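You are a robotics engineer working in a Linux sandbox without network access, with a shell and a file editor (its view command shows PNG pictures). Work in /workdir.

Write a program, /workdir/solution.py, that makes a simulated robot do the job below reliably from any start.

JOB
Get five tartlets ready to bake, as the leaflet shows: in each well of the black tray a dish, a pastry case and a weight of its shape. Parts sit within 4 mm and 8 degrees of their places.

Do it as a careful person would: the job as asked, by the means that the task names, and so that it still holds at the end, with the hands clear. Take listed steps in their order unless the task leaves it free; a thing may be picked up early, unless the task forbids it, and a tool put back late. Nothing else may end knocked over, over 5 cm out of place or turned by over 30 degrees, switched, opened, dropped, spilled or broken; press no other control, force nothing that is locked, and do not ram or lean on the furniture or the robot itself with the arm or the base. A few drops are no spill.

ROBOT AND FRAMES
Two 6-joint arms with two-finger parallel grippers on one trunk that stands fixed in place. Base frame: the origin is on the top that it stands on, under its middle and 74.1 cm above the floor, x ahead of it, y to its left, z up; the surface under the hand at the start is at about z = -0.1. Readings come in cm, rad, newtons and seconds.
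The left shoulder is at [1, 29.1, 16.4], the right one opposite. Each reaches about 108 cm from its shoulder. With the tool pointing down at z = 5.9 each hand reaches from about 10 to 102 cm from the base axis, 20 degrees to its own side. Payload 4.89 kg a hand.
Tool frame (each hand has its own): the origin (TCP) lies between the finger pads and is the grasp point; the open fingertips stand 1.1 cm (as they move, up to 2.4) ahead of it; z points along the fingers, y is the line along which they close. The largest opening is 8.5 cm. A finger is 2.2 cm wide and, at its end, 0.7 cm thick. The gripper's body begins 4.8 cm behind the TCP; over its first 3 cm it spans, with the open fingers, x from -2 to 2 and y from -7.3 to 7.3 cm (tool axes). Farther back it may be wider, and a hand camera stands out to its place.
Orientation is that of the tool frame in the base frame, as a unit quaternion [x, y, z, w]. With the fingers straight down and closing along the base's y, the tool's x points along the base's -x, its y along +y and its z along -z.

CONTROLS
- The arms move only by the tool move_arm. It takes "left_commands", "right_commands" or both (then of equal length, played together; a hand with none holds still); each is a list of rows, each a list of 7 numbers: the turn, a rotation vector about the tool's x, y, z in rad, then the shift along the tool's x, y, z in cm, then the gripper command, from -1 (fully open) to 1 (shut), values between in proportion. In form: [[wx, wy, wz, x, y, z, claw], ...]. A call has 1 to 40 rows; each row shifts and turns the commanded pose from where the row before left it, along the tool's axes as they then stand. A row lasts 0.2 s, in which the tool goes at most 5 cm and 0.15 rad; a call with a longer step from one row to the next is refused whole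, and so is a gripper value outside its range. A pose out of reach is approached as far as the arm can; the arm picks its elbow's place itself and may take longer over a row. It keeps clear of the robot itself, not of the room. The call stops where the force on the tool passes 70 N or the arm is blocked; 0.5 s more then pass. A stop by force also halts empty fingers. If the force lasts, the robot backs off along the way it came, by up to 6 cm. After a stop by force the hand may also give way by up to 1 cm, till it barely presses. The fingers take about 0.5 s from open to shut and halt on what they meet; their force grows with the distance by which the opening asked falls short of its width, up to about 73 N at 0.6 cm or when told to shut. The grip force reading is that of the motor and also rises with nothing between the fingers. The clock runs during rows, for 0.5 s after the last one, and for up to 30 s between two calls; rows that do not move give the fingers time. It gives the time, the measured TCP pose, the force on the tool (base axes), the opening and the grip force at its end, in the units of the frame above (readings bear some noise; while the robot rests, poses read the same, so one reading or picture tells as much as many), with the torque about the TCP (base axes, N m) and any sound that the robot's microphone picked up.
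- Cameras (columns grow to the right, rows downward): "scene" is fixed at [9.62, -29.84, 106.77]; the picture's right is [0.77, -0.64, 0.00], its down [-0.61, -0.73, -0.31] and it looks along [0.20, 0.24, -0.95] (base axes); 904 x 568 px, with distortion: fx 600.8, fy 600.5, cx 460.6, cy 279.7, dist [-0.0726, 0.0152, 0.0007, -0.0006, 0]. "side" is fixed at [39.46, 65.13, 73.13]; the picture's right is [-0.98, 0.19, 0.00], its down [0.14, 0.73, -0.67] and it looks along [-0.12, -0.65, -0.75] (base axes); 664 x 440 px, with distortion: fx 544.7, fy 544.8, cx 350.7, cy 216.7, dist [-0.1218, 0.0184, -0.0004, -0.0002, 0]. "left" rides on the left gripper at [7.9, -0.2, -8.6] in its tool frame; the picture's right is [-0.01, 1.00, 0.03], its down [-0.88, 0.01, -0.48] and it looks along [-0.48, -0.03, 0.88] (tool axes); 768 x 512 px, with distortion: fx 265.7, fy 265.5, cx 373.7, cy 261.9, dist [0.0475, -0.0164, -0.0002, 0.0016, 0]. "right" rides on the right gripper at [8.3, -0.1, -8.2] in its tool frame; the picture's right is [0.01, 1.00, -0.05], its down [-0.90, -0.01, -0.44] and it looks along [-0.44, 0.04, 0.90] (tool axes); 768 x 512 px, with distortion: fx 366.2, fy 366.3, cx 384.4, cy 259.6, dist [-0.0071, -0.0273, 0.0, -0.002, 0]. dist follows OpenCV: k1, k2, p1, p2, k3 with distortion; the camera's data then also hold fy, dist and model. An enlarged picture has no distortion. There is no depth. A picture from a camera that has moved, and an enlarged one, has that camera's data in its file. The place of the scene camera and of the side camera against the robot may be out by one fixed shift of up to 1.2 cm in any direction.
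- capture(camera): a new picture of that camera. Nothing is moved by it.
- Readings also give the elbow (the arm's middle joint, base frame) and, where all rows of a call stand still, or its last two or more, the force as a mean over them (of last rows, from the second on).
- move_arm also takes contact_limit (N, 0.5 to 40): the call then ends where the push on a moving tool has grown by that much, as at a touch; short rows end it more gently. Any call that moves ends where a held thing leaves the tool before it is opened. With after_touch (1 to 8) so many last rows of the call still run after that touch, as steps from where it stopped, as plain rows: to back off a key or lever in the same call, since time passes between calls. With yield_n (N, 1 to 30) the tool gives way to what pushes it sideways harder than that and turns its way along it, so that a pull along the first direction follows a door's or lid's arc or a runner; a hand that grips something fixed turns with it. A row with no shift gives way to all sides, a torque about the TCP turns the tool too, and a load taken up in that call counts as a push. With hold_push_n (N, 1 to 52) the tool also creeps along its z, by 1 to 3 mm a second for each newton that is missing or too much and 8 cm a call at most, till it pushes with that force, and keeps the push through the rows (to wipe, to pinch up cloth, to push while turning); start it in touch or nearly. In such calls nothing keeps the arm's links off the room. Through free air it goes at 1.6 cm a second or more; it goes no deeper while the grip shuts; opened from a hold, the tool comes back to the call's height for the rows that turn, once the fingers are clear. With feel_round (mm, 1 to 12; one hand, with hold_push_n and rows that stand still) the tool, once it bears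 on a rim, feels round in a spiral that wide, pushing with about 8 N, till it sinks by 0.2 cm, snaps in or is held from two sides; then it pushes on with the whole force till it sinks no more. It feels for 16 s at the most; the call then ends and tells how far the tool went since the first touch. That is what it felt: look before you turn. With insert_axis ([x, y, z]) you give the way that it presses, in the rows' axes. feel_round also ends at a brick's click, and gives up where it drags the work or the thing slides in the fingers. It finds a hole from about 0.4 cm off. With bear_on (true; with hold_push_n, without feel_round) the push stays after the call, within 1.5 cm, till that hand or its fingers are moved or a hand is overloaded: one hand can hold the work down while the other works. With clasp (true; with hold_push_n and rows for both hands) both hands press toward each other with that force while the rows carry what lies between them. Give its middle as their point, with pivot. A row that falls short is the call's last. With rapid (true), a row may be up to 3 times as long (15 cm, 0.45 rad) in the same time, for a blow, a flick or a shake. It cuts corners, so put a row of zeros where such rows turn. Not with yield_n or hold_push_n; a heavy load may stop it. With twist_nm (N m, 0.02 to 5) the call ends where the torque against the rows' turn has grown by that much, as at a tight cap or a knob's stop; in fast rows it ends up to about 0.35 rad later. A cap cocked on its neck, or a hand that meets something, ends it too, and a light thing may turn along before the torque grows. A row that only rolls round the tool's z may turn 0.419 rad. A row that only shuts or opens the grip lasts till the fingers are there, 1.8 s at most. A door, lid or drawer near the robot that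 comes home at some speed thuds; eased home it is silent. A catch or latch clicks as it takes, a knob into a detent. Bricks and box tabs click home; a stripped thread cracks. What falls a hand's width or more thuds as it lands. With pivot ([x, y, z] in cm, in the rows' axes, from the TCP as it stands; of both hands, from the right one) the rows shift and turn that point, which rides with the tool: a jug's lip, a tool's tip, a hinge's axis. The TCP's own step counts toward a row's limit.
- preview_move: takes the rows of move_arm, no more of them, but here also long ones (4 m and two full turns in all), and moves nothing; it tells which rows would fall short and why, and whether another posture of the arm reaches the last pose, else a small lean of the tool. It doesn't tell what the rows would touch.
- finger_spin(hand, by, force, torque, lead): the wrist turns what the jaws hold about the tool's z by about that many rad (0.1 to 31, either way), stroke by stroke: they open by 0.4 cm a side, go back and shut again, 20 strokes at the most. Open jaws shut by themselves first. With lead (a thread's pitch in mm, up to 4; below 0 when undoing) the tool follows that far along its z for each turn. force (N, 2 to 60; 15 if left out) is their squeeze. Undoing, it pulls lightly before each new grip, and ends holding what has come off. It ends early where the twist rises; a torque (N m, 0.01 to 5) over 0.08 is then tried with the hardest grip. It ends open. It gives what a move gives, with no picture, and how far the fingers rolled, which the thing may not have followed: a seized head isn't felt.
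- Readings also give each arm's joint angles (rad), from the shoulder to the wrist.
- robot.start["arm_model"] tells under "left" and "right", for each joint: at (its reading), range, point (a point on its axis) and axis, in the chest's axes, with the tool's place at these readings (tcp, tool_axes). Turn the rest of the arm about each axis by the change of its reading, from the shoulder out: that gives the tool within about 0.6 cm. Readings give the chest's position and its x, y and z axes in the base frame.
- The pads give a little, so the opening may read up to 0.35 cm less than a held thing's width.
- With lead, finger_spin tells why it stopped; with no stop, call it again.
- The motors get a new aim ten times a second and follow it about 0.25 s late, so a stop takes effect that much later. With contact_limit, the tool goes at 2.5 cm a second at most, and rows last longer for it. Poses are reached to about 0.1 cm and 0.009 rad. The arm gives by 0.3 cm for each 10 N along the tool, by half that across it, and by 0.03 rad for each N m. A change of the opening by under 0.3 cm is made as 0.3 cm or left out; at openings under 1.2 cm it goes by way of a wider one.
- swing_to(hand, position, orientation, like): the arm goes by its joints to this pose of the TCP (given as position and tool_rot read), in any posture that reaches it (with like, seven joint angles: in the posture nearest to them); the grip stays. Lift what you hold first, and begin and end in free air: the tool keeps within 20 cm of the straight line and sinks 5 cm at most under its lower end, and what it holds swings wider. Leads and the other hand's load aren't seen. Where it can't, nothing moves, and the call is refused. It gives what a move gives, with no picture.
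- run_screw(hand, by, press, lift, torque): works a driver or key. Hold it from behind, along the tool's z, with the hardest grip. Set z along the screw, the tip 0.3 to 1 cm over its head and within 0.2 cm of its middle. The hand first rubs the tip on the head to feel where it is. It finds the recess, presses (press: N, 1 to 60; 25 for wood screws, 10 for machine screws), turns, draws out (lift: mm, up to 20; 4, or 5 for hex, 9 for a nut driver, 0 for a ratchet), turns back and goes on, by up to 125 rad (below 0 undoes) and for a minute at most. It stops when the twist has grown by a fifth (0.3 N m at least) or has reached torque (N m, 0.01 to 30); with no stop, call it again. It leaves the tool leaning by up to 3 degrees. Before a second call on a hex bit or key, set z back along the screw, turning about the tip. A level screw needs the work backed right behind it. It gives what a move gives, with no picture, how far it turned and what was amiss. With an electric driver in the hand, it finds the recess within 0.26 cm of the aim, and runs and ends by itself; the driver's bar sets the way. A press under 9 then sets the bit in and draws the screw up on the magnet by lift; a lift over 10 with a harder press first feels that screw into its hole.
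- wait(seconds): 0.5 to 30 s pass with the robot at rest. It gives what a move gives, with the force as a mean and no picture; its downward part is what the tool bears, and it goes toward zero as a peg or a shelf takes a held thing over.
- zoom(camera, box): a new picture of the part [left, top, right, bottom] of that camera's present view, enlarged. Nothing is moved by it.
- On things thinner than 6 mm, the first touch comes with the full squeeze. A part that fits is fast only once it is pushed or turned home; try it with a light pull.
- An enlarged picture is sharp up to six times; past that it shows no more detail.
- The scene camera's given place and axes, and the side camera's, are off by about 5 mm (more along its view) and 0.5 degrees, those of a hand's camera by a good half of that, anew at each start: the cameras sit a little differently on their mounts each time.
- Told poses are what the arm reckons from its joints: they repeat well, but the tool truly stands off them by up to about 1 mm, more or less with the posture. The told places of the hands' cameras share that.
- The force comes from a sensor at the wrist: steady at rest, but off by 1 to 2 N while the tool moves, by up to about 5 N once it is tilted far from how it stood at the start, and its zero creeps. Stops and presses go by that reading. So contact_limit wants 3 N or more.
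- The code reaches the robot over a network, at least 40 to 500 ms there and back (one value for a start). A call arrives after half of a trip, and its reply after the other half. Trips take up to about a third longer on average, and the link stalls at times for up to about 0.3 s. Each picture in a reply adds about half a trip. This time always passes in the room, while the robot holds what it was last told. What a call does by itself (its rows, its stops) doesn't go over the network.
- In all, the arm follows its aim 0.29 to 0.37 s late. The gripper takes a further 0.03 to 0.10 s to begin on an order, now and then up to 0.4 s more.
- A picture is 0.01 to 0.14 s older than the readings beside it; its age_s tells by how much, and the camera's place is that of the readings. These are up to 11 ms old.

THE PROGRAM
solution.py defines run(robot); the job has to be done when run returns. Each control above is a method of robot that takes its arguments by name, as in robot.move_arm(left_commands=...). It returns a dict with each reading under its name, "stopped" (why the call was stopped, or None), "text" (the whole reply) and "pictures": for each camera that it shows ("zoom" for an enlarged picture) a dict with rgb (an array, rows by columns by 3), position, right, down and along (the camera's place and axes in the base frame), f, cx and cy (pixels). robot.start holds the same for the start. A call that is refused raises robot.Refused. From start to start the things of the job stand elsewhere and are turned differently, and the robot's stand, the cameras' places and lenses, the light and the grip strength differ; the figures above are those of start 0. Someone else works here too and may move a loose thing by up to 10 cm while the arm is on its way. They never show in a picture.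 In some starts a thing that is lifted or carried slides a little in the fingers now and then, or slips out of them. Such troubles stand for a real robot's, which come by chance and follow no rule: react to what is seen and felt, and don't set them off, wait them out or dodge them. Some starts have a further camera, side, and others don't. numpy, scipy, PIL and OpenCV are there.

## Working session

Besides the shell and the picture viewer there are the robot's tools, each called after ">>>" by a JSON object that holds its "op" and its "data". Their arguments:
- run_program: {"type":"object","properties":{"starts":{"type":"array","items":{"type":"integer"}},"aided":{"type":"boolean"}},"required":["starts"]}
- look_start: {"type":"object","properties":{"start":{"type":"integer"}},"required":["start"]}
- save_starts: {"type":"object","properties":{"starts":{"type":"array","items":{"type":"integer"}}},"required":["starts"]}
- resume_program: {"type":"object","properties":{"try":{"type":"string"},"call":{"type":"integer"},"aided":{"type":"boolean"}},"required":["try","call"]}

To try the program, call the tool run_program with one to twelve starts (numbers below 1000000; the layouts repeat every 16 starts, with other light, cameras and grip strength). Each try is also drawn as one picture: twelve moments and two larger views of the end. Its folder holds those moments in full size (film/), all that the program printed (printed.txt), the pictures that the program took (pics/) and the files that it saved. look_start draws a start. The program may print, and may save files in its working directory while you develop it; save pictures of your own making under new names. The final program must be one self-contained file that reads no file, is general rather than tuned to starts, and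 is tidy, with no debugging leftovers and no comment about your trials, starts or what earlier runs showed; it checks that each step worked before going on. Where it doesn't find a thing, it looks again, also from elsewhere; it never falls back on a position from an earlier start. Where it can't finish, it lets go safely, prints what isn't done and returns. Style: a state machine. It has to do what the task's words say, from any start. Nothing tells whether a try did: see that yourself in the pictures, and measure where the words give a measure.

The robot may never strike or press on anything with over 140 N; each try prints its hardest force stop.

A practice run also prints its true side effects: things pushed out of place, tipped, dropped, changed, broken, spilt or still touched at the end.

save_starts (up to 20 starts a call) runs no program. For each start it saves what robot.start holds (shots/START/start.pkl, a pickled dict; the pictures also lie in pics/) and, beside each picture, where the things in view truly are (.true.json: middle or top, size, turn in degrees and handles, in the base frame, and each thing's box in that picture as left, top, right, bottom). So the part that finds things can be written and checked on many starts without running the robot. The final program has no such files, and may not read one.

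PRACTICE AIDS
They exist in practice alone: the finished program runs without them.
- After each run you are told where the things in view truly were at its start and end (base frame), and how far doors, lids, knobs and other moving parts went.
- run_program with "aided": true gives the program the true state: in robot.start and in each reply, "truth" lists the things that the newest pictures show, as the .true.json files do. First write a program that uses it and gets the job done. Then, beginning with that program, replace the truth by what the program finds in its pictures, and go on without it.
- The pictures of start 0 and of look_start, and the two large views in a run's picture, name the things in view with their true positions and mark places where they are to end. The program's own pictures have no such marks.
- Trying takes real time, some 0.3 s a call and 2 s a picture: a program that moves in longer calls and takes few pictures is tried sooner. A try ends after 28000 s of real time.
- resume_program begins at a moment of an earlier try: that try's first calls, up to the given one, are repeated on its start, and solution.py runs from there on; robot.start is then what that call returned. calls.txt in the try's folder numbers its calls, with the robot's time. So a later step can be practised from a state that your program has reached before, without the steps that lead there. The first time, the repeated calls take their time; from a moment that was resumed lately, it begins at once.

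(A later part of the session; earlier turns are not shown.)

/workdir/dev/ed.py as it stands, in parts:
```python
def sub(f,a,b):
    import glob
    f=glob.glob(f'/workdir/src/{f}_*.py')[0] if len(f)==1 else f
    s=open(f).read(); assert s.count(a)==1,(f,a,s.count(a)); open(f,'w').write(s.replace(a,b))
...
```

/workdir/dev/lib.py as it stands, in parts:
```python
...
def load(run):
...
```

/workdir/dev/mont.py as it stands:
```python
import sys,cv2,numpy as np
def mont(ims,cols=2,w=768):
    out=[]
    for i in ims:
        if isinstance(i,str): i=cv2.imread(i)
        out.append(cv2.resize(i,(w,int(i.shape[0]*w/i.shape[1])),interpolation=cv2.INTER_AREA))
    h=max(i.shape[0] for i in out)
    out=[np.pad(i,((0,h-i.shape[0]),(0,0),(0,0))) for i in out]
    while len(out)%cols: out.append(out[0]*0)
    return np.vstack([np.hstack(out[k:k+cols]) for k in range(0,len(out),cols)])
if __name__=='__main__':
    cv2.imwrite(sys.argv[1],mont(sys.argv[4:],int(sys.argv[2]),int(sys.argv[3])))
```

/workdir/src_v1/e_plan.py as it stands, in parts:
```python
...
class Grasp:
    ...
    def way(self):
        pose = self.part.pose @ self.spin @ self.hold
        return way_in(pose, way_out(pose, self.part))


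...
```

```bash
cd /workdir; cat src/e_plan.py
```

```text
# ---------------------------------------------------------------------------------------------
# What is on the table, and how the hands get at it
# ---------------------------------------------------------------------------------------------

GRIP_DEPTH = {"dish": 1.15, "case": 0.95, "weight": 1.5}        # of the fingertips under a part's top
LEANS = (0.0, 0.2, 0.4, 0.55, 0.7, 0.85, -0.2, -0.4)
WIDE_GAP, NARROW_GAP = 1.7, 0.9                                 # by which the fingers open past a part
SEAT_OFFSET, SEAT_ANGLE, SEAT_SCORE = 0.33, np.radians(6), 0.5   # for a part to count as seated
PLAY_IN_SEAT = spread(0.2, 0.08, 0.03, 0.08)


class Bench:
    """The tray, the loose parts, and for each well the parts that are seated in it."""

    def __init__(self):
        self.tray, self.loose, self.stacks = None, [], [[] for _ in WELLS]
        self.tray_known, self.far_edge = False, -np.inf

    @property
    def seated(self):
        return [part for stack in self.stacks for part in stack]

    @property
    def layer(self):
        """The lowest layer that some well still lacks, or None."""
        return (*LAYERS, None)[min(map(len, self.stacks))]

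    def lacking(self, model):
        """How many parts of this model are not accounted for."""
        return (sum(shape == model.shape for shape, _, _ in WELLS)
                - sum(part.model is model for part in self.loose + self.seated))

    def take_stock(self, sightings, least_evidence):
        """Takes the missing things from the sightings, if all of them are there. Tells whether they are."""
        things = [thing for thing in gather(sightings) if thing.evidence > least_evidence]
        trays = [thing for thing in things if thing.model.layer == "tray"]
        parts = []
        for model in MODELS.values():
            known = self.loose + [part for part in self.seated if part.model is model]
            new = [thing for thing in things
                   if thing.model is model and all(part.gap_to(thing.sightings[-1]) > 2 for part in known)]
            if len(new) < self.lacking(model):
                return False
            parts += new[:self.lacking(model)]
        if not self.tray_known:
            if not trays:
                return False
            self.replace_tray(trays[0])
        for part in parts:
            part.refit()
            self.loose.append(part)
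            self.far_edge = max(self.far_edge, part.middle[0] + part.model.half)
        return True

    def sits_in(self, well, part, view):
        """Whether the view shows the part in its place in this well."""
        seat = self.seat(well, part.model.layer)
        sighting = match(view, part.model, seat, PLAY_IN_SEAT, 0.6, part.scale)
        return (convincing(sighting, 0.5) and sighting.score > SEAT_SCORE and apart(seat, sighting.pose) < SEAT_OFFSET
                and norm(turn_of(between(seat, sighting.pose))) < SEAT_ANGLE)

    def take_as_seated(self, part, view):
        """Counts a loose part as seated, if the view shows it so. Tells whether it does."""
        for well in self.wells_for(part.model):
            seat = self.seat(well, part.model.layer)
            if apart(seat, part.pose) < 2 and self.sits_in(well, part, view):
                part.pose, part.sightings, part.failed_grasps = seat, [], []
                self.loose.remove(part)
                self.stacks[well].append(part)
                return True
        return False

    def wells_for(self, model):
        return [well for well, stack in enumerate(self.stacks)
                if WELLS[well][0] == model.shape and len(stack) == LAYERS.index(model.layer)]

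    def seat(self, well, layer):
        return self.tray.pose @ pose_of((*np.multiply(WELLS[well][1:], self.tray.scale), SEAT_HEIGHT[layer]))

    def tray_as_filled(self):
        return tray_model([well for well, stack in enumerate(self.stacks) if stack])

    def carry_along(self, former_pose):
        """Moves the seated parts as the tray has moved from its former pose."""
        for part in self.seated:
            part.pose = self.tray.pose @ between(former_pose, part.pose)

    def track_tray(self, view):
        former_pose, self.tray.model = self.tray.pose, self.tray_as_filled()
        self.tray_known = self.tray.track(view)
        self.carry_along(former_pose)
        return self.tray_known

    def replace_tray(self, tray):
        tray.settle()
        former, self.tray, self.tray_known = self.tray, tray, True
        if self.seated:
            if abs(yaw_of(between(former.pose, tray.pose))) > np.pi / 2:
                tray.pose, tray.sightings = tray.pose @ pose_of(turn=np.pi * Z), []
            self.carry_along(former.pose)

    def clearance(self, poses, balls, ignore=()):
        """For each pose: how far balls that ride with it stay from the parts and from unknown ground.

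        Unknown ground, where the leaflet stands, begins past the farthest part and falls back with height.
        """
        points = transform(poses, balls[:, :3])
        gaps = self.far_edge + 2.5 + 0.35 * points[..., 2] - points[..., 0]
        low = points[..., 2] - balls[:, 3] < 10
        near, nearest = points[low], gaps[low]
        for part in self.loose + self.seated:
            if part not in ignore and norm(near - part.middle).min(initial=99) < 12:
                local = transform(np.linalg.inv(part.pose), near)
                for half, radius, bottom, top in part.model.solids:
                    beside = outline_distance(local[:, :2], half * part.scale, radius * part.scale)
                    beyond = np.maximum(local[:, 2] - top, bottom - local[:, 2])
                    nearest = np.minimum(nearest, np.maximum(beside, beyond))
        gaps[low] = nearest
        return (gaps - balls[:, 3]).min(-1)

    def headroom(self, poses, balls):
        """For each pose: how far the balls stay over the tray's top, which no board exceeds."""
        return (transform(poses, balls[:, :3])[..., 2] - balls[:, 3]).min(-1) - self.tray.pose[2, 3]


def spins_of(model):
    """The turns about its axis after which a part is the same."""
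    return pose_of(turn=np.outer(np.radians(range(0, 360, 15 if model.shape == "round" else 90)), Z))


def holds_of(model):
    """The ways to hold a part from one side, as tool poses in its frame, and what each of them costs."""
    slides = (0.0, -0.8, 0.8, 1.4) if model.shape == "square" and model.layer != "weight" else (0.0,)
    holds, costs = [], []
    for lean, slide, share in itertools.product(LEANS, slides, (1.0, 0.8, 0.64)):
        contact = -0.45 * np.clip(lean / 0.5, -1, 1)
        overlap = (share * GRIP_DEPTH[model.layer] - (PAD_HALF_WIDTH - abs(contact)) * abs(np.sin(lean))) / np.cos(lean)
        if overlap > 0.42:
            holds.append(tool_pose((slide, 0, 0), 0.0, lean)
                         @ pose_of((-contact, 0, overlap - fingertip(model.grip_width))))
            costs.append(max(1.2 * lean, -3 * lean) + slide ** 2 + 2 * (1 - share) + 4 * max(0.6 - overlap, 0))
    return np.array(holds), np.array(costs)


def way_in(pose, axis):
    """The tool's poses over a part, just short of it and at it; axis is the way out."""
    near = shifted(pose, 2.6 * axis)
    return np.array([near @ pose_of(-4.5 * Z), near, pose])


def way_out(poses, part):
    """The direction in which a part is lifted: along its axis, and a little toward a leaning hand."""
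    return 0.5 * part.pose[:3, 2] - 0.5 * poses[..., :3, 2] / np.abs(poses[..., :3, 2] @ part.pose[:3, 2:3])


def pose_costs(bench, arm, poses, axis, width, gap, ignore, strict=True):
    """What it costs to shut or open the hand at each pose: infinite where it can't get there."""
    ways = way_in(poses, axis).reshape(3, -1, 4, 4)
    balls = np.r_[hand_balls(width), hand_balls(width + gap)]
    slack = np.min([arm.slack(stage, width + gap) for stage in ways], 0)
    clearance = bench.clearance(ways[1:], balls, ignore).min(0)
    joints = arm.posture(ways[2])[0]
    costs = (0.15 * np.maximum(3 - slack, 0) ** 2 + 3 * np.maximum(1.2 - slack, 0) + 2 * np.maximum(1 - clearance, 0) ** 2
             + 0.06 * joints[:, 5] ** 2 + 0.5 * tilt_of(ways[2]))
    possible = (slack > -0.8) & (clearance > 0.1) & (bench.headroom(ways[2], balls) > (0 if strict else -1))
    return np.where(possible, costs, np.inf).reshape(poses.shape[:-2])


def placings(bench, arm, part, holds, strict=True):
    """The wells that are free for a part, and the costs of setting it down, by well, spin and hold."""
    model, wells, costs = part.model, [], []
    body = np.c_[model.edges["point"], np.zeros(len(model.edges))]
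    for well in bench.wells_for(model):
        seat, ignore = bench.seat(well, model.layer), [part, *bench.stacks[well]]
        if bench.clearance(line(shifted(seat, 4 * Z), seat), body, ignore).min() > 0.1:
            wells.append(well)
            costs.append(pose_costs(bench, arm, seat @ spins_of(model)[:, None] @ holds, Z,
                                    model.grip_width * part.scale, NARROW_GAP, ignore, strict))
    return wells, np.reshape(costs, (len(wells), len(spins_of(model)), len(holds)))


@dataclass(eq=False)
class Grasp:
    """A way to pick a part up. hold is the tool's pose in the part's frame, once that is turned by spin."""
    cost: float
    arm: Arm
    part: Thing
    spin: np.ndarray
    hold: np.ndarray
    opening: float

    @property
    def way(self):
        pose = self.part.pose @ self.spin @ self.hold
        return way_in(pose, way_out(pose, self.part))


def best_grasp(bench, arm, part):
    """The best grasp by which this arm can both pick the part up and set it into a free well."""
    holds, costs = holds_of(part.model)
    costs = costs + placings(bench, arm, part, holds)[1].min((0, 1), initial=np.inf)
    spins = spins_of(part.model)
    poses, width = part.pose @ spins[:, None] @ holds, part.model.grip_width * part.scale
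    for failed in (pose for by, pose in part.failed_grasps if by is arm):
        alike = np.exp(-4 * np.sum((poses - failed)[..., :3, :3] ** 2, (-1, -2)))
        costs = costs + alike + 3 * alike ** 8 * np.exp(-12 * apart(poses, failed) ** 2)
    gaps = (WIDE_GAP, NARROW_GAP)
    totals = np.array([costs + 0.75 * (WIDE_GAP - gap)
                       + pose_costs(bench, arm, poses, way_out(poses, part), width, gap, [part]) for gap in gaps])
    gap, spin, hold = np.unravel_index(totals.argmin(), totals.shape)
    return Grasp(totals.min(), arm, part, spins[spin], holds[hold], width + gaps[gap])


def route(bench, arm, way, ignore):
    """A clear path from the tool's pose to the start of a way that the arm can then follow, or None."""
    balls = np.r_[hand_balls(arm.opening), arm.load]
    rated = []
    for ahead, aside, up, long_way in itertools.product((0, 5, 12, 20), (0, -7, 7), (0, 2.5, 6, 12), (False, True)):
        path = arch(arm.pose, way[0], np.array([ahead, aside, up]), long_way)
        margins = [arm.slack(path, arm.opening)] + ([bench.clearance(path, balls, ignore)] if bench.tray else [])
        shortfall = sum(max(min(margin[0], margin[-1], 1.5) - margin.min(), 0) for margin in margins)
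        if shortfall < 1.3:
            rated.append((30 * shortfall + ahead + abs(aside) + up + 20 * long_way, path))
    legs = [line(a, b, 5)[1:] for a, b in zip(way, way[1:])]
    for _, path in sorted(rated, key=lambda entry: entry[0])[:4]:
        if arm.can_reach(np.concatenate([resample(path, 8.0, 0.4), *legs])):
            return path
    return None
```

```bash
cd /workdir; cat src/f_job.py
```

```text
# ---------------------------------------------------------------------------------------------
# The job
# ---------------------------------------------------------------------------------------------

# Rounds of places from which a hand looks down, as (ahead, outward); the second is for what the first misses.
SURVEY_ROUNDS = (((37, 44), (36, 25), (39, 6)), ((30, 10), (45, 16), (31, 33), (45, 38), (40, 54)))
SURVEY_HEIGHT, CAMERA_DOWN = 27.0, 0.45
WORK_AREA = np.array([[-2.0, -64.0], [60.0, 64.0]])
INSPECTION_PLACES = ((9, 0, 17), (13, 4, 20))       # from the tray's middle

# The fingers shut in steps, each by so much past the part's width, till they press with the force wanted.
# Pastry takes small steps, since it keeps a dent from a jolt.
SQUEEZES = {"dish": (0.4, 0.72), "case": (-0.1, 0.21, 0.52, 0.83), "weight": (0.4, 0.72)}
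GRIP_FORCE = {"dish": 8.0, "case": 1.9, "weight": 8.0}
HOLDING_FORCE, TOUCH_FORCE, CREEP = 0.6, 4.0, 0.25
PLAY_IN_HAND = np.array([0.15, 0.06, 0.25, 0.02, 0.08, 0.06])    # as for spread(); the fingers close along y
MAX_SETBACKS = 25


class State(Enum):
    PREPARE = auto()
    SURVEY = auto()
    CHOOSE = auto()
    APPROACH = auto()
    GRASP = auto()
    CARRY = auto()
    PLACE = auto()
    CHECK = auto()
    INSPECT = auto()
    FINISH = auto()
    DONE = auto()


class Job:
    """The state machine. Each state is a method of the same name, which returns the next state."""

    def __init__(self, robot):
        self.robot, self.bench = robot, Bench()
        self.arm, other = Arm(robot, "left"), Arm(robot, "right")
        self.arm.other, other.other = other, self.arm
        self.plan = None            # the grasp in hand
        self.in_hand = None         # the pose of the held part in the tool frame
        self.well = self.spin = None
        self.begun, self.setbacks = {LAYERS[0]}, 0

    def run(self):
        state = State.PREPARE
        while state is not State.DONE:
            try:
                state = getattr(self, state.name.lower())()
            except self.robot.Refused as refusal:
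                print(f"The robot refused a call: {refusal}")
                state = State.DONE if state is State.FINISH else State.FINISH
        self.report()

    # The states

    def prepare(self):
        """Raises both hands, measures their cameras on the way, and puts one arm to rest."""
        for arm in (self.arm, self.arm.other):
            arm.measure_camera()
            raised = shifted(arm.pose, max(36 - arm.pose[2, 3], 1) * Z)
            if not arm.follow(np.r_[line(arm.pose, raised), line(raised, arm.ready_pose)]):
                return self.setback(f"the {arm.name} hand didn't get ready", State.PREPARE)
            arm.measure_camera()
        self.arm.other.go(self.arm.other.rest_pose)
        return State.SURVEY

    def survey(self):
        """Looks down from one place after another, till the tray and all parts are accounted for."""
        bench, sightings = self.bench, []
        models = [model for model in MODELS.values() if bench.lacking(model)]
        models += [] if bench.tray_known else [bench.tray_as_filled()]
        for places in SURVEY_ROUNDS:
            for arm in (self.arm, self.arm.other) if self.in_hand is None else (self.arm,):
                for ahead, outward in places:
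                    pose = tool_pose((ahead, -outward * arm.inward, SURVEY_HEIGHT), 0.0, CAMERA_DOWN)
                    if self.work_with(arm) and self.travel(pose[None]):
                        sightings += self.look_down(models)
                        if bench.take_stock(sightings, 0.5):
                            return State.CHOOSE
            if bench.take_stock(sightings, 0.22):
                return State.CHOOSE
        return self.setback("some things are nowhere to be seen", State.SURVEY, weight=10)

    def choose(self):
        """Picks the next part of the present layer, and the arm and the grasp for it."""
        bench = self.bench
        if self.in_hand is not None:
            return State.CARRY
        if bench.layer not in self.begun:
            return State.INSPECT
        if bench.layer is None:
            return State.FINISH
        parts = [part for part in bench.loose if part.model.layer == bench.layer]
        for part in sorted(parts, key=lambda part: (len(part.failed_grasps) // 4, self.arm.inward * part.middle[1])):
            grasp = min((best_grasp(bench, arm, part) for arm in (self.arm, self.arm.other)),
                        key=lambda grasp: grasp.cost + 0.4 * (grasp.arm is not self.arm))
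            if np.isfinite(grasp.cost):
                break
        else:
            return self.setback(f"no {bench.layer} can be reached", State.FINISH)
        self.plan = grasp
        if self.work_with(grasp.arm):
            self.arm.set_opening(grasp.opening)
            if self.travel(grasp.way):
                return State.APPROACH
        part.failed_grasps.append((grasp.arm, grasp.way[-1]))
        return self.setback(f"the {part.model.name} needs another grasp", State.CHOOSE, weight=0.3)

    def approach(self):
        """Closes in on the part in two stages, and looks at it before each further move."""
        part = self.plan.part
        for stage in (0, 1):
            if stage and not self.arm.go(self.plan.way[stage], 1.5):
                return self.miss("the way to it is blocked")
            planned, view = part.pose, self.arm.look(part.surroundings(2.0))
            if self.bench.take_as_seated(part, view):
                return self.back_off(State.CHOOSE)
            if not part.track(view):
                return self.lose(part, "it isn't where it was")
            if apart(planned, part.pose) > 0.6 or norm(turn_of(between(planned, part.pose))) > 0.12:
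                return self.setback(f"the {part.model.name} stands otherwise than thought", self.back_off(State.CHOOSE))
        return State.GRASP

    def grasp(self):
        """Creeps down round the part, shuts the fingers on it and lifts it."""
        arm, part, way = self.arm, self.plan.part, self.plan.way
        if not arm.follow(np.array([arm.pose, *way[1:]]), CREEP, contact_limit=TOUCH_FORCE):
            return self.miss("the fingers didn't get round it")
        width = part.model.grip_width * part.scale
        for squeeze in SQUEEZES[part.model.layer]:
            arm.set_opening(width - squeeze)
            if squeeze > 0.3 and arm.grip_force > GRIP_FORCE[part.model.layer]:
                break
        if arm.grip_force < HOLDING_FORCE or arm.width > width + 0.4:
            arm.set_opening(self.plan.opening)
            return self.miss("the fingers didn't get hold of it")
        self.hold(np.linalg.inv(self.plan.hold))
        arm.follow(way[::-1], 1.2)
        return State.CARRY

    def carry(self):
        """Takes the part over a free well, and there sees how it sits in the hand and where the tray is."""
        arm, bench, part = self.arm, self.bench, self.plan.part
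        if not self.still_holding():
            return self.lose(part, "it slipped out of the fingers")
        wells, costs = placings(bench, arm, part, np.linalg.inv(self.in_hand)[None], strict=False)
        turns = [norm(turn_of(between(arm.pose @ self.in_hand, bench.tray.pose @ spins_of(part.model))))]
        costs = costs[..., 0] + 0.1 * np.array(turns)
        for choice in np.argsort(costs, None)[:6]:
            index, spin = np.unravel_index(choice, costs.shape)
            self.well, self.spin = wells[index], spins_of(part.model)[spin]
            arrived = np.isfinite(costs[index, spin]) and self.travel(self.way_down())
            if not self.still_holding():
                return self.lose(part, "it slipped out of the fingers")
            if arrived:
                break
        else:
            return self.setback(f"no well can be reached with the {part.model.name}", State.CARRY, weight=9)
        view = arm.look(np.r_[bench.tray.surroundings(0), arm.grip_region])
        if not bench.track_tray(view):
            return self.setback("the tray isn't where it was", State.SURVEY)
        self.see_in_hand(view)
        return State.PLACE

    def place(self):
        """Lowers the part into its seat, lets go and draws back."""
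        arm, part, way = self.arm, self.plan.part, self.way_down()
        if arm.follow(np.array([arm.pose, *way[:2]]), 1.5):
            arm.go(way[2], CREEP, contact_limit=TOUCH_FORCE)
        if self.still_holding() and arm.pose[2, 3] > way[2][2, 3] + 0.4:
            return self.setback(f"the {part.model.name} didn't go in", self.back_off(State.CARRY))
        self.let_go()
        return self.back_off(State.CHECK)

    def check(self):
        """Sees whether the part sits in its place. If it doesn't, it stays loose and is picked up again."""
        part = self.plan.part
        view = self.arm.look(part.surroundings(2.0))
        if self.bench.take_as_seated(part, view):
            return State.CHOOSE
        return self.lose(part, "it doesn't sit right")

    def inspect(self):
        """After each layer, looks down at the tray. A part that has left its place counts as loose again."""
        bench, arm, doubtful = self.bench, self.arm, range(len(WELLS))
        arm.set_opening(FULL_OPENING)
        for offset in INSPECTION_PLACES:
            self.travel(tool_pose(bench.tray.pose[:3, 3] + offset, 0.0, CAMERA_DOWN)[None])
            view = arm.look(bench.tray.surroundings(1))
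            if not bench.track_tray(view):
                return self.setback("the tray isn't where it was", State.SURVEY)
            doubtful = [well for well in doubtful if not bench.sits_in(well, bench.stacks[well][-1], view)]
            if not doubtful:
                break
        self.begun.add(bench.layer)
        bench.loose += [bench.stacks[well].pop() for well in doubtful]
        return self.setback("a part seems to have left its place", State.CHOOSE) if doubtful else State.CHOOSE

    def finish(self):
        """Puts back a part that is still held, and takes the hand clear."""
        if self.in_hand is not None:
            if self.travel(self.plan.way):
                self.arm.follow(self.plan.way, CREEP, contact_limit=TOUCH_FORCE)
            else:
                self.arm.go(shifted(self.arm.pose, -self.arm.pose[2, 3] * Z), CREEP, contact_limit=TOUCH_FORCE)
            self.let_go()
        self.back_off(None)
        self.travel(self.arm.ready_pose[None])
        return State.DONE

    # What the states share

    def travel(self, way):
        """Takes the working hand to the start of a way. Tells whether it got there."""
        path = route(self.bench, self.arm, way, [] if self.in_hand is None else [self.plan.part])
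        return path is not None and self.arm.follow(path, 4.5 if self.in_hand is None else 3.5)

    def work_with(self, arm):
        """Puts the other arm to rest, if it is out, and brings this one out."""
        if arm is self.arm:
            return True
        if not (self.travel(self.arm.ready_pose[None]) and self.arm.go(self.arm.rest_pose)):
            return False
        self.arm = arm
        return arm.go(arm.ready_pose)

    def look_down(self, models):
        arm = self.arm
        if self.in_hand is None:
            arm.set_opening(FULL_OPENING)
            if len(arm.camera_measures) < 3:
                arm.measure_camera()
        below = (arm.pose @ arm.mount)[:3, 3] * (1, 1, 0)
        view = arm.look(below + list(itertools.product((-29, 19), (-20, 20), (0,))))
        return detect(view, models, np.clip(below[:2] + [[-31, -32], [24, 32]], *WORK_AREA))

    def hold(self, in_hand):
        model = self.plan.part.model
        self.in_hand = in_hand
        self.arm.load = np.c_[transform(in_hand, np.array([[0, 0, 1.2 - model.height]])), 1.15 * model.half]

    def see_in_hand(self, view):
        """Finds how the part now sits between the fingers, which squash a case. Tells whether it is there."""
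        arm, part = self.arm, self.plan.part
        squash = (part.scale - arm.width / part.model.grip_width) * (part.model.layer == "case")
        held = match(view, part.model, arm.tool_in(view) @ self.in_hand, PLAY_IN_HAND, 0.9,
                     part.scale + squash * (0.3 * X - Y))
        if held.score > LEAST_SCORE:
            self.hold(between(arm.tool_in(view), held.pose))
        return held.score > LEAST_SCORE

    def still_holding(self):
        """By the grip force, or by a look where that is too faint to tell."""
        return self.arm.grip_force > HOLDING_FORCE or self.see_in_hand(self.arm.look(self.arm.grip_region))

    def let_go(self):
        part = self.plan.part
        part.pose, part.sightings = self.arm.pose @ self.in_hand, []
        self.in_hand, self.arm.load = None, NO_BALLS
        self.arm.set_opening(part.model.grip_width * part.scale + NARROW_GAP)

    def way_down(self):
        """The tool's way to the seat. It ends a little above it, with the fingers clear of the rim below."""
        model = self.plan.part.model
        pose = self.bench.seat(self.well, model.layer) @ self.spin @ np.linalg.inv(self.in_hand)
        rim = SEAT_HEIGHT["dish"] if model.layer == "case" else 0.0
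        rise = max(rim - self.bench.headroom(pose, hand_balls(self.arm.opening)), 0) + 0.1
        return way_in(shifted(pose, rise * Z), Z)

    def back_off(self, state):
        """Draws the hand out from among the parts, and goes on to the given state."""
        if self.arm.pose[2, 3] < 9:
            self.arm.follow(way_in(self.arm.pose, Z)[::-1], 1.2)
        return state

    def miss(self, reason):
        part = self.plan.part
        part.failed_grasps.append(self.plan.way[-1])
        part.sightings = []
        self.arm.follow(np.array([self.arm.pose, *self.plan.way[1::-1]]), 1.2)
        return self.setback(f"the {part.model.name} wasn't picked up: {reason}", State.CHOOSE)

    def lose(self, part, reason):
        if self.in_hand is not None:
            self.let_go()
        self.bench.loose.remove(part)
        return self.setback(f"the {part.model.name} has to be found again: {reason}", self.back_off(State.SURVEY))

    def setback(self, what, state, weight=1):
        """Notes what went wrong, and goes on to the given state unless too much has."""
        print(f"Setback: {what}.")
        self.setbacks += weight
        return state if self.setbacks < MAX_SETBACKS else State.FINISH

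    def report(self):
        lacks = [f"a {shape} well lacks its {', '.join(LAYERS[len(stack):])}"
                 for (shape, _, _), stack in zip(WELLS, self.bench.stacks) if len(stack) < len(LAYERS)]
        print(f"Not done: {'; '.join(lacks)}." if lacks else "All five tartlets are ready to bake.")


def run(robot):
    Job(robot).run()
```

```bash
cd /workdir; cat dev/ed.py dev/lib.py dev/rec.py dev/trace.py dev/j.py dev/hook2.py dev/sh.py dev/cl.py; ls runs | tail -20
```

```text
def sub(f,a,b):
    import glob
    f=glob.glob(f'/workdir/src/{f}_*.py')[0] if len(f)==1 else f
    s=open(f).read(); assert s.count(a)==1,(f,a,s.count(a)); open(f,'w').write(s.replace(a,b))
def block(f,start,end,b):
    import glob
    f=glob.glob(f'/workdir/src/{f}_*.py')[0] if len(f)==1 else f
    s=open(f).read(); assert s.count(start)==1,(f,start); i=s.index(start); j=s.index(end,i+1); open(f,'w').write(s[:i]+b+s[j:])
import glob,sys,pickle,time
for f in sorted(glob.glob('/workdir/src/[a-y]_*.py')): exec(compile(open(f).read(),f,'exec'))
from mont import mont
np.set_printoptions(precision=2,suppress=True,linewidth=200)
TRAY=tray_model()
def img(v): return np.clip(np.exp(v.image)-25,0,255).astype(np.uint8)[...,::-1].copy()
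def draw(im,s,text=''):
    v=s.view
    if s.edges is not None:
        for p,w,t in zip(v.project(transform(s.pose,s.edges['point'])),s.weights,s.edges['trust']):
            cv2.circle(im,tuple((p*16).round().astype(int)),20,(0,255,0) if w/t>0.35 else (0,0,255),-1,cv2.LINE_AA,4)
    if text:
        p=v.project(s.pose[:3,3]).astype(int)
        cv2.putText(im,text,(int(p[0])-25,int(p[1])),0,0.45,(0,0,0),3); cv2.putText(im,text,(int(p[0])-25,int(p[1])),0,0.45,(0,255,255),1)
    return im
def tmodel(t):
    w=t['name'].split()
    return TRAY if w[-1]=='tray' else MODELS.get((w[-1],w[0]))
def tpose(t):
    m=tmodel(t); return pose_of(np.array(t['centre'])+[0,0,m.height/2],np.radians(t['yaw'])*Z)
def toolpose(r,n): return pose_of(r[n+'_position'],Rotation.from_quat(r[n+'_tool_rot']).as_rotvec())
class Shot:
    def view(s,corr=np.eye(4)):
        pic=dict(s.pic,rgb=cv2.imread(s.file)[...,::-1])
        if s.cam in('left','right'):
            b=hand_balls(s.width)[:-1]; b[:,:3]=transform(s.tool,b[:,:3])
            return View(pic,camera_pose(pic)@corr,b)
        return View(pic,camera_pose(pic))
def load(run):
    d=glob.glob('/workdir/runs/*'+run)[0] if not run.startswith('/') else run
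    L=pickle.load(open(d+'/log.pkl','rb')); files=sorted(glob.glob(d+'/pics/*_zoom.png'),key=lambda f:int(f.split('/')[-1].split('_')[0]))
    out=[]; last=L[0]['reply']
    for i,l in enumerate(L):
        if 'left_position' in l['reply']: last=l['reply']
        if l['call']=='zoom' and len(out)<len(files):
            s=Shot(); s.i=i; s.file=files[len(out)]; s.pic=l['pics']['zoom']; s.cam=l['kw']['camera']; s.tag=l['tag']; s.truth=l['reply'].get('truth'); s.extra=l.get('extra')
            if s.cam in('left','right'): s.tool=toolpose(last,s.cam); s.width=last[s.cam+'_width']
            out.append(s)
    return L,out
def padcal(S,cam):
    M=[]
    for s in S:
        if s.cam==cam and s.tag in('pads','measure_camera'):
            v=s.view(); v.blockers=NO_BALLS; P=s.tool@PAD_FRAME
            g=match(v,PADS,P,spread(0.35,0.35,0.004,0.004),1.2,guesses=300)
            C=between(v.pose,P@between(g.pose,v.pose)); M.append(np.r_[C[:3,3],turn_of(C),v.cast+warmth(g)])
    m=np.median(M,0); return pose_of(m[:3],m[3:6]),m[6],np.ptp(M,axis=0)

def crop(g,text='',size=400,dots=True):
    v=g.view; c=v.project(transform(g.pose,g.model.edges['centre'][:1]))[0]; h=(np.max(g.model.half)+1.5)*v.focal/((g.pose[:3,3]-v.eye)@v.pose[:3,2]); k=size/2/h
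    M=np.array([[k,0,size/2-k*c[0]],[0,k,size/2-k*c[1]]]); im=cv2.warpAffine(img(v),M,(size,size),flags=cv2.INTER_CUBIC)
    if g.edges is not None and dots:
        for p,w,t in zip(v.project(transform(g.pose,g.edges['point']))*k+M[:,2],g.weights,g.edges['trust']):
            cv2.circle(im,tuple((p*16).round().astype(int)),24,(0,255,0) if w/t>0.35 else (0,0,255),-1,cv2.LINE_AA,4)
    cv2.putText(im,text,(4,22),0,0.7,(0,0,0),4); cv2.putText(im,text,(4,22),0,0.7,(0,255,255),2)
    return im

# ---- development only: recording wrapper
import pickle as _pk, time as _tm
class _Rec:
    def __init__(s,robot):
        s._r=robot; s.start=robot.start; s.Refused=robot.Refused; s.log=[]; s.truth=robot.start.get('truth'); s.t=0
        s.log.append(dict(call='start',kw={},reply={k:v for k,v in robot.start.items() if k!='pictures'},pics={c:{k:(v.shape if k=='rgb' else v) for k,v in p.items()} for c,p in robot.start['pictures'].items()}))
        s.tag=''; s.notes=open('notes.txt','w')
    def note(s,*a): print(f'[{len(s.log)-1} t={s.t:.0f}]',*a,file=s.notes,flush=True)
    def __getattr__(s,n):
        f=getattr(s._r,n)
        def call(**kw):
            r=f(**kw); s.t=r.get('t',s.t)
            if r.get('pictures') and r.get('truth') is not None: s.truth=r['truth']
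            s.log.append(dict(call=n,kw=kw,tag=s.tag,reply={k:v for k,v in r.items() if k!='pictures'},pics={c:{k:v for k,v in p.items() if k!='rgb'} for c,p in r.get('pictures',{}).items()}))
            if r.get('stopped'): s.note('STOP',r['stopped'][:110])
            if n=='preview_move' and 'fall short' in r['text']: s.note('PREVIEW',r['text'][:170])
            for k in r:
                if 'sound' in k or 'heard' in k or 'microph' in k: s.note('SOUND',k,r[k])
            return r
        return call
    def save(s): _pk.dump(s.log,open('log.pkl','wb'))

def run(robot):
    np.set_printoptions(precision=2,suppress=True,linewidth=200)
    R=_Rec(robot); J=Job(R)
    def wrapf(n):
        f=getattr(J,n)
        def g():
            R.tag=n; i0=len(R.log); r=f()
            p=J.plan.part if J.plan else None
            ex=dict(part=p and (p.model.layer,p.model.shape),pose=p and p.pose,scale=p and p.scale,in_hand=J.in_hand,hold=J.plan and J.plan.hold,well=J.well,tray=J.bench.tray and J.bench.tray.pose,filled=[len(s) for s in J.bench.stacks])
            for l in R.log[i0:]: l['extra']=ex
            msg=''
            if n=='choose' and r is State.APPROACH: msg=f'{J.arm.name} {p.model.name} {p.pose[:3,3]} tilt {np.degrees(tilt_of(p.pose)):.0f} cost {J.plan.cost:.2f} lean {tilt_of(J.plan.hold):.2f} open {J.plan.opening:.1f}'
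            if n=='approach': msg=f'{p.pose[:3,3]} tilt {np.degrees(tilt_of(p.pose)):.0f} scale {p.scale:.3f} {np.array([s.score for s in p.sightings])}'
            if n=='grasp': msg=f'w {J.arm.width} F {J.arm.grip_force}'
            if n=='carry' and J.in_hand is not None:
                e=J.plan.hold@J.in_hand; msg=f'well {J.well} inhand {e[:3,3]} {np.degrees(turn_of(e))} F {J.arm.grip_force} tray {J.bench.tray.pose[:3,3]} {np.degrees(yaw_of(J.bench.tray.pose)):.1f} {J.bench.tray.scale:.3f} {np.array([(s.score,s.visible) for s in J.bench.tray.sightings[-1:]])}'
            if n=='check':
                pass
            R.note(n,'->',r.name,msg)
            return r
        setattr(J,n,g)
    for s in State:
        if s is not State.DONE: wrapf(s.name.lower())
    mc=Arm.measure_camera
    def mc2(a):
        t=R.tag; R.tag='pads'; mc(a); R.tag=t
    Arm.measure_camera=mc2
    global match
    m0=match
    def match(view,model,pose,limits,*a,**k):
        g=m0(view,model,pose,limits,*a,**k)
        if limits is PLAY_IN_SEAT or limits is PLAY_IN_HAND:
            e=between(pose,g.pose); R.note('   SEAT' if limits is PLAY_IN_SEAT else '   HELD',model.name,f'{g.score:.2f} {g.visible:.2f}',e[:3,3],np.degrees(turn_of(e)).round(1))
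        return g
    sb=J.setback
    def sb2(what,*a,**k): R.note('SETBACK',what); return sb(what,*a,**k)
    J.setback=sb2
    if '_hook' in globals(): _hook(R,J)
    try: J.run()
    finally: R.save(); Arm.measure_camera=mc; match=m0
# j.py pattern : judge by the last truth in an aided log + list setbacks
from lib import *
import os
for d in sorted(glob.glob('/workdir/runs/'+sys.argv[1])):
    L=pickle.load(open(d+'/log.pkl','rb')); T=[l['reply']['truth'] for l in L if l['pics'] and l['reply'].get('truth')]
    o=''
    if T:
      T=T[-1]; tr=[t for t in T if tmodel(t) is TRAY]
      if tr:
        tr=tr[0]; P=pose_of(tr['centre'],np.radians(tr['yaw'])*Z); W=transform(P,np.array([[x,y,0] for _,x,y in WELLS])); E=[]
        for t in T:
            m=tmodel(t)
            if m and m is not TRAY:
                e=np.array(t['centre'])-W-[0,0,dict(dish=.83,case=1.43,weight=2.45)[m.layer]]; k=norm(e).argmin()
                E.append((norm(e[k])+9*(WELLS[k][0]!=m.shape),t['tilt'],abs(wrap(t['yaw']-tr['yaw'],90))*(m.shape=='square')))
        o=f'n {len(E)} max {np.max(E,0)}'
    print(d.split('/')[-1],o)
    for x in open(d+'/notes.txt'):
        if 'SETBACK' in x or ('STOP' in x and 'as was asked' not in x) or 'SOUND' in x: print('    ',x.strip()[:110])
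def _tip(R,J,todo):
    global LEANS
    L0=LEANS; LEANS=(-0.5,)
    J.prepare(); J.survey(); B=J.bench; done=[]
    for layer,shape,tilt in todo:
        parts=[p for p in B.loose if p.model is MODELS[layer,shape] and p not in done and tilt_of(p.pose)<0.1]
        best=None
        for p in parts:
            holds,c=holds_of(p.model); sp=spins_of(p.model); poses=p.pose@sp[:,None]@holds[:1]
            for arm in (J.arm,J.arm.other):
                t=pose_costs(B,arm,poses,Z,p.model.grip_width,WIDE_GAP,[p])[:,0]+0.3*(arm is not J.arm)+0.1*abs(p.middle[0]-31)
                if best is None or t.min()<best.cost: best=Grasp(t.min(),arm,p,sp[t.argmin()],holds[0],p.model.grip_width+WIDE_GAP)
        if best is None or not np.isfinite(best.cost): R.note('no grasp'); continue
        J.plan=best; J.work_with(best.arm); a=J.arm; a.set_opening(best.opening); p=best.part; done.append(p)
        if not J.travel(best.way) or J.approach() is not State.GRASP or J.grasp() is not State.CARRY: R.note('failed'); continue
        lean=tilt-0.5; up=a.pose; C=[]
        for yaw in np.arange(24)*np.pi/12:
            for z in (3,4,5,6,7,8,9,10,12,14,16):
                q=tool_pose((min(p.middle[0],37),p.middle[1],B.tray.pose[2,3]+z),yaw,lean); hb=hand_balls(7)
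                if a.slack(np.array([q,shifted(q,9*Z)]),7).min()>0.5 and B.clearance(q[None],hb,[p])[0]>0.7 and B.headroom(q,hb)>1: C.append((z+0.3*norm(turn_of(between(up,q))),q)); break
        ok=False
        for _,q in sorted(C,key=lambda c:c[0])[:8]:
            if J.travel(np.array([shifted(q,9*Z),q])): ok=a.go(q,1.5); break
        R.note('TIP',p.model.name,ok,len(C),a.pose[:3,3])
        a.set_opening(8.0); J.in_hand=None; a.load=NO_BALLS; a.go(shifted(a.pose,9*Z),1.5); a.go(shifted(up,8*Z))
    LEANS=L0
def _hook(R,J):
    def run():
        _tip(R,J,[('dish','round',2.3),('dish','square',2.3),('case','round',2.3),('case','square',2.3),('weight','round',1.9),('weight','square',1.9)])
        R.tag='fallen'
        for arm in (J.arm,J.arm.other):
            for x,y in SURVEY_ROUNDS[0]+SURVEY_ROUNDS[1][:2]:
                if J.work_with(arm) and J.travel(tool_pose((x,-y*arm.inward,SURVEY_HEIGHT),0.0,CAMERA_DOWN)[None]):
                    arm.set_opening(8.5); below=(arm.pose@arm.mount)[:3,3]*(1,1,0); arm.look(below+list(itertools.product((-29,19),(-20,20),(0,))))
        J.travel(J.arm.ready_pose[None]); J.arm.other.go(J.arm.other.ready_pose)
    J.run=run
# sh.py run cols width call call ... : montage of the pictures taken at those calls
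from lib import *
L,S=load(sys.argv[1]); ims=[]
for i in map(int,sys.argv[4:]):
    s=min(S,key=lambda s:abs(s.i-i)); im=cv2.imread(s.file); cv2.putText(im,f'{s.i} {s.tag}',(4,30),0,1,(0,255,255),2); ims.append(im)
cv2.imwrite('a.png',mont(ims,int(sys.argv[2]),int(sys.argv[3])))
# cl.py run from to : compact call listing
from lib import *
L,S=load(sys.argv[1])
for i in range(int(sys.argv[2]),min(int(sys.argv[3])+1,len(L))):
    l=L[i]; r=l['reply']; k=[k for k in l['kw'] if 'comm' in k]
    if l['call']=='move_arm':
        n=k[0].split('_')[0]; R=np.array(l['kw'][k[0]]); p=toolpose(r,n)
        ex=[x[:170] for x in r['text'].split('\n') if not x.startswith(('left_','right_','t:','chest')) and 'joints allow' not in x]
        print(i,l['tag'],n[0],f"t{r['t']}",len(R),'rows',p[:3,3],'z',p[:3,2],'F',r[n+'_contact_force'],'w',r[n+'_width'],r[n+'_gripper_force'],ex)
    else: print(i,l['tag'],l['call'],r['text'][:100])
007_start45
007_start46
008_start12
009_start12
009_start36
010_start12
011_start36
011_start48
011_start49
011_start50
011_start51
011_start53
012_start52
012_start54
012_start55
012_start56
012_start57
012_start58
013_start64
013_start73
```

```bash
cd /workdir/dev; export OMP_NUM_THREADS=1 OPENBLAS_NUM_THREADS=1
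python3 - <<'E'
from ed import *
sub('f',"part.failed_grasps.append(self.plan.way[-1])","part.failed_grasps.append((self.arm, self.plan.way[-1]))")
E
cp ../src/f_job.py ../src_v1/f_job.py
for r in 013_start64 013_start73; do grep -E "TIP|no grasp|failed|SOUND" ../runs/$r/notes.txt | cut -c1-140; done
python3 - <<'E'
from lib import *
for r in ('013_start64','013_start73'):
    L,S=load(r); F=[s for s in S if s.tag=='fallen']; print(r,[s.i for s in F])
    seen={}
    for s in F:
        for t in s.truth:
            if t.get('tilt',0)>5: seen[(t['name'],tuple(np.round(t['centre'])))]=t
    for t in seen.values(): print({k:v for k,v in t.items() if k not in('box','boxes')})
E
```

```text
[43 t=73] TIP round dish True 2 [28.13  7.29 12.83]
[44 t=74] SOUND heard thud
[55 t=95] TIP square dish False 0 [34.1  30.79 10.65]
[72 t=128] TIP round case True 5 [ 33.97 -51.    12.87]
[73 t=129] SOUND heard thud
[90 t=164] TIP square case False 0 [ 26.05 -41.76  11.53]
[102 t=182] TIP round weight False 0 [39.96 -6.38 12.48]
[114 t=199] TIP square weight False 0 [ 40.67 -16.15  12.33]
[37 t=62] TIP round dish False 0 [38.96 23.9  10.53]
[49 t=78] TIP square dish False 0 [36.29 34.68  8.93]
[59 t=94] failed
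[70 t=115] TIP square case False 0 [29.35 39.23 11.28]
[85 t=141] TIP round weight True 2 [ 37.02 -13.2    4.68]
[97 t=163] TIP square weight False 0 [37.77  5.72 12.34]
013_start64 [121, 124, 127, 130, 133, 141, 144, 147, 150]
{'name': 'round pastry weight', 'centre': [39.1, -6.4, 2.4], 'size': [3.9, 3.9, 3.8], 'yaw': 94.0, 'tilt': 28, 'foot_top_z': [-0.3, 5.1]}
{'name': 'round tartlet dish', 'centre': [23.5, 1.7, 1.6], 'size': [5.9, 5.9, 2.0], 'yaw': 26.0, 'tilt': 16, 'foot_top_z': [-0.5, 3.6]}
013_start73 [104, 107, 110, 113, 116, 123, 126, 129, 132, 135]
{'name': 'round pastry weight', 'centre': [34.3, -11.7, 1.2], 'size': [3.9, 3.9, 3.8], 'yaw': 115.0, 'tilt': 112, 'foot_top_z': [-1.7, 4.1]}
{'name': 'square pastry weight', 'centre': [36.7, 5.3, 2.1], 'size': [3.5, 3.5, 3.8], 'yaw': 87.0, 'tilt': 22, 'foot_top_z': [-0.4, 4.5]}
```

```bash
cd /workdir/dev; export OMP_NUM_THREADS=1 OPENBLAS_NUM_THREADS=1; python3 sh.py 013_start73 2 760 110 113 129 132; cp a.png b.png; python3 sh.py 012_start55 2 760 268 272 276 290; python3 cl.py 012_start55 236 270 | cut -c1-200
```

```text
236 approach zoom 3.44 times; it has an f, cx and cy of its own
237 approach l t423.1 6 rows [41.38 11.26  7.04] z [ 0.  0. -1.] F [-0.1, 0.4, 0.8] w 3.15 0.1 []
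238 approach zoom 2.76 times; it has an f, cx and cy of its own
239 grasp l t427.0 12 rows [41.24 11.23  4.55] z [ 0.   -0.01 -1.  ] F [0.2, -0.5, 1.2] w 3.15 0.1 []
240 grasp l t428.3 1 rows [41.24 11.23  4.56] z [ 0. -0. -1.] F [0.3, -0.5, 0.8] w 1.48 36.9 []
241 grasp l t430.3 8 rows [41.25 11.32 10.1 ] z [ 0.   -0.01 -1.  ] F [0.3, 0.2, -0.3] w 1.07 0.0 ['stopped in row 6 (left hand): the held thing left the tool; the commanded pose is now the measured o
242 carry zoom 2.51 times; it has an f, cx and cy of its own
243 carry l t432.1 1 rows [41.25 11.32 10.1 ] z [ 0. -0. -1.] F [0.4, 0.0, -0.3] w 2.41 0.0 []
244 survey preview_move every row is in reach
245 survey l t435.8 11 rows [37.   44.02 26.98] z [-0.43 -0.   -0.9 ] F [-0.4, -1.5, -0.6] w 2.41 0.1 []
246 survey l t437.3 1 rows [37.   44.01 26.98] z [-0.44 -0.   -0.9 ] F [-0.2, -1.6, -0.3] w 8.51 0.1 []
247 survey zoom 1.55 times; it has an f, cx and cy of its own
248 survey preview_move every row is in reach
249 survey l t440.7 7 rows [35.98 25.01 26.97] z [-0.43  0.   -0.9 ] F [-0.4, -0.8, -0.3] w 8.51 0.1 []
250 survey zoom 1.55 times; it has an f, cx and cy of its own
251 survey preview_move every row is in reach
252 survey l t444.1 7 rows [38.99  5.99 26.95] z [-0.44  0.   -0.9 ] F [-0.7, -0.9, 0.1] w 8.51 0.0 []
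253 survey zoom 1.55 times; it has an f, cx and cy of its own
254 choose l t447.6 1 rows [39.    6.03 26.95] z [-0.44  0.   -0.9 ] F [-0.7, -1.1, -0.1] w 3.18 0.0 []
255 choose preview_move every row is in reach
256 choose l t450.4 7 rows [41.26 11.31 11.71] z [-0. -0. -1.] F [-0.4, -0.7, 0.5] w 3.26 0.2 []
257 approach zoom 3.44 times; it has an f, cx and cy of its own
258 approach l t453.1 6 rows [41.39 11.21  7.12] z [ 0. -0. -1.] F [0.0, -0.8, 0.4] w 3.18 0.1 []
259 approach zoom 2.76 times; it has an f, cx and cy of its own
260 grasp l t456.9 12 rows [41.18 11.27  4.61] z [ 0. -0. -1.] F [0.1, -0.4, 0.0] w 3.26 0.1 []
261 grasp l t458.3 1 rows [41.2  11.27  4.62] z [-0.  0. -1.] F [0.4, -0.3, 0.3] w 1.48 34.6 []
262 grasp l t460.9 8 rows [41.13 11.3  11.66] z [-0.  0. -1.] F [0.3, -0.1, -1.0] w 1.48 34.0 []
263 carry preview_move every row is in reach
264 carry l t463.4 5 rows [31.69  9.98 12.01] z [ 0.01  0.   -1.  ] F [0.7, 0.1, -0.1] w 1.07 0.1 ['stopped in row 5 (left hand): the held thing left the tool; the commanded pose is now the measured o
265 carry zoom 2.52 times; it has an f, cx and cy of its own
266 carry l t465.3 1 rows [31.69  9.98 12.01] z [ 0.  0. -1.] F [1.0, -0.1, 0.1] w 2.37 0.0 []
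267 survey preview_move every row is in reach
268 survey l t468.9 11 rows [36.89 43.97 27.04] z [-0.43  0.   -0.9 ] F [-0.1, -1.9, -0.8] w 2.37 0.1 []
269 survey l t470.4 1 rows [36.89 43.96 27.03] z [-0.43  0.   -0.9 ] F [0.2, -2.0, -0.8] w 8.51 0.1 []
270 survey zoom 1.55 times; it has an f, cx and cy of its own
```

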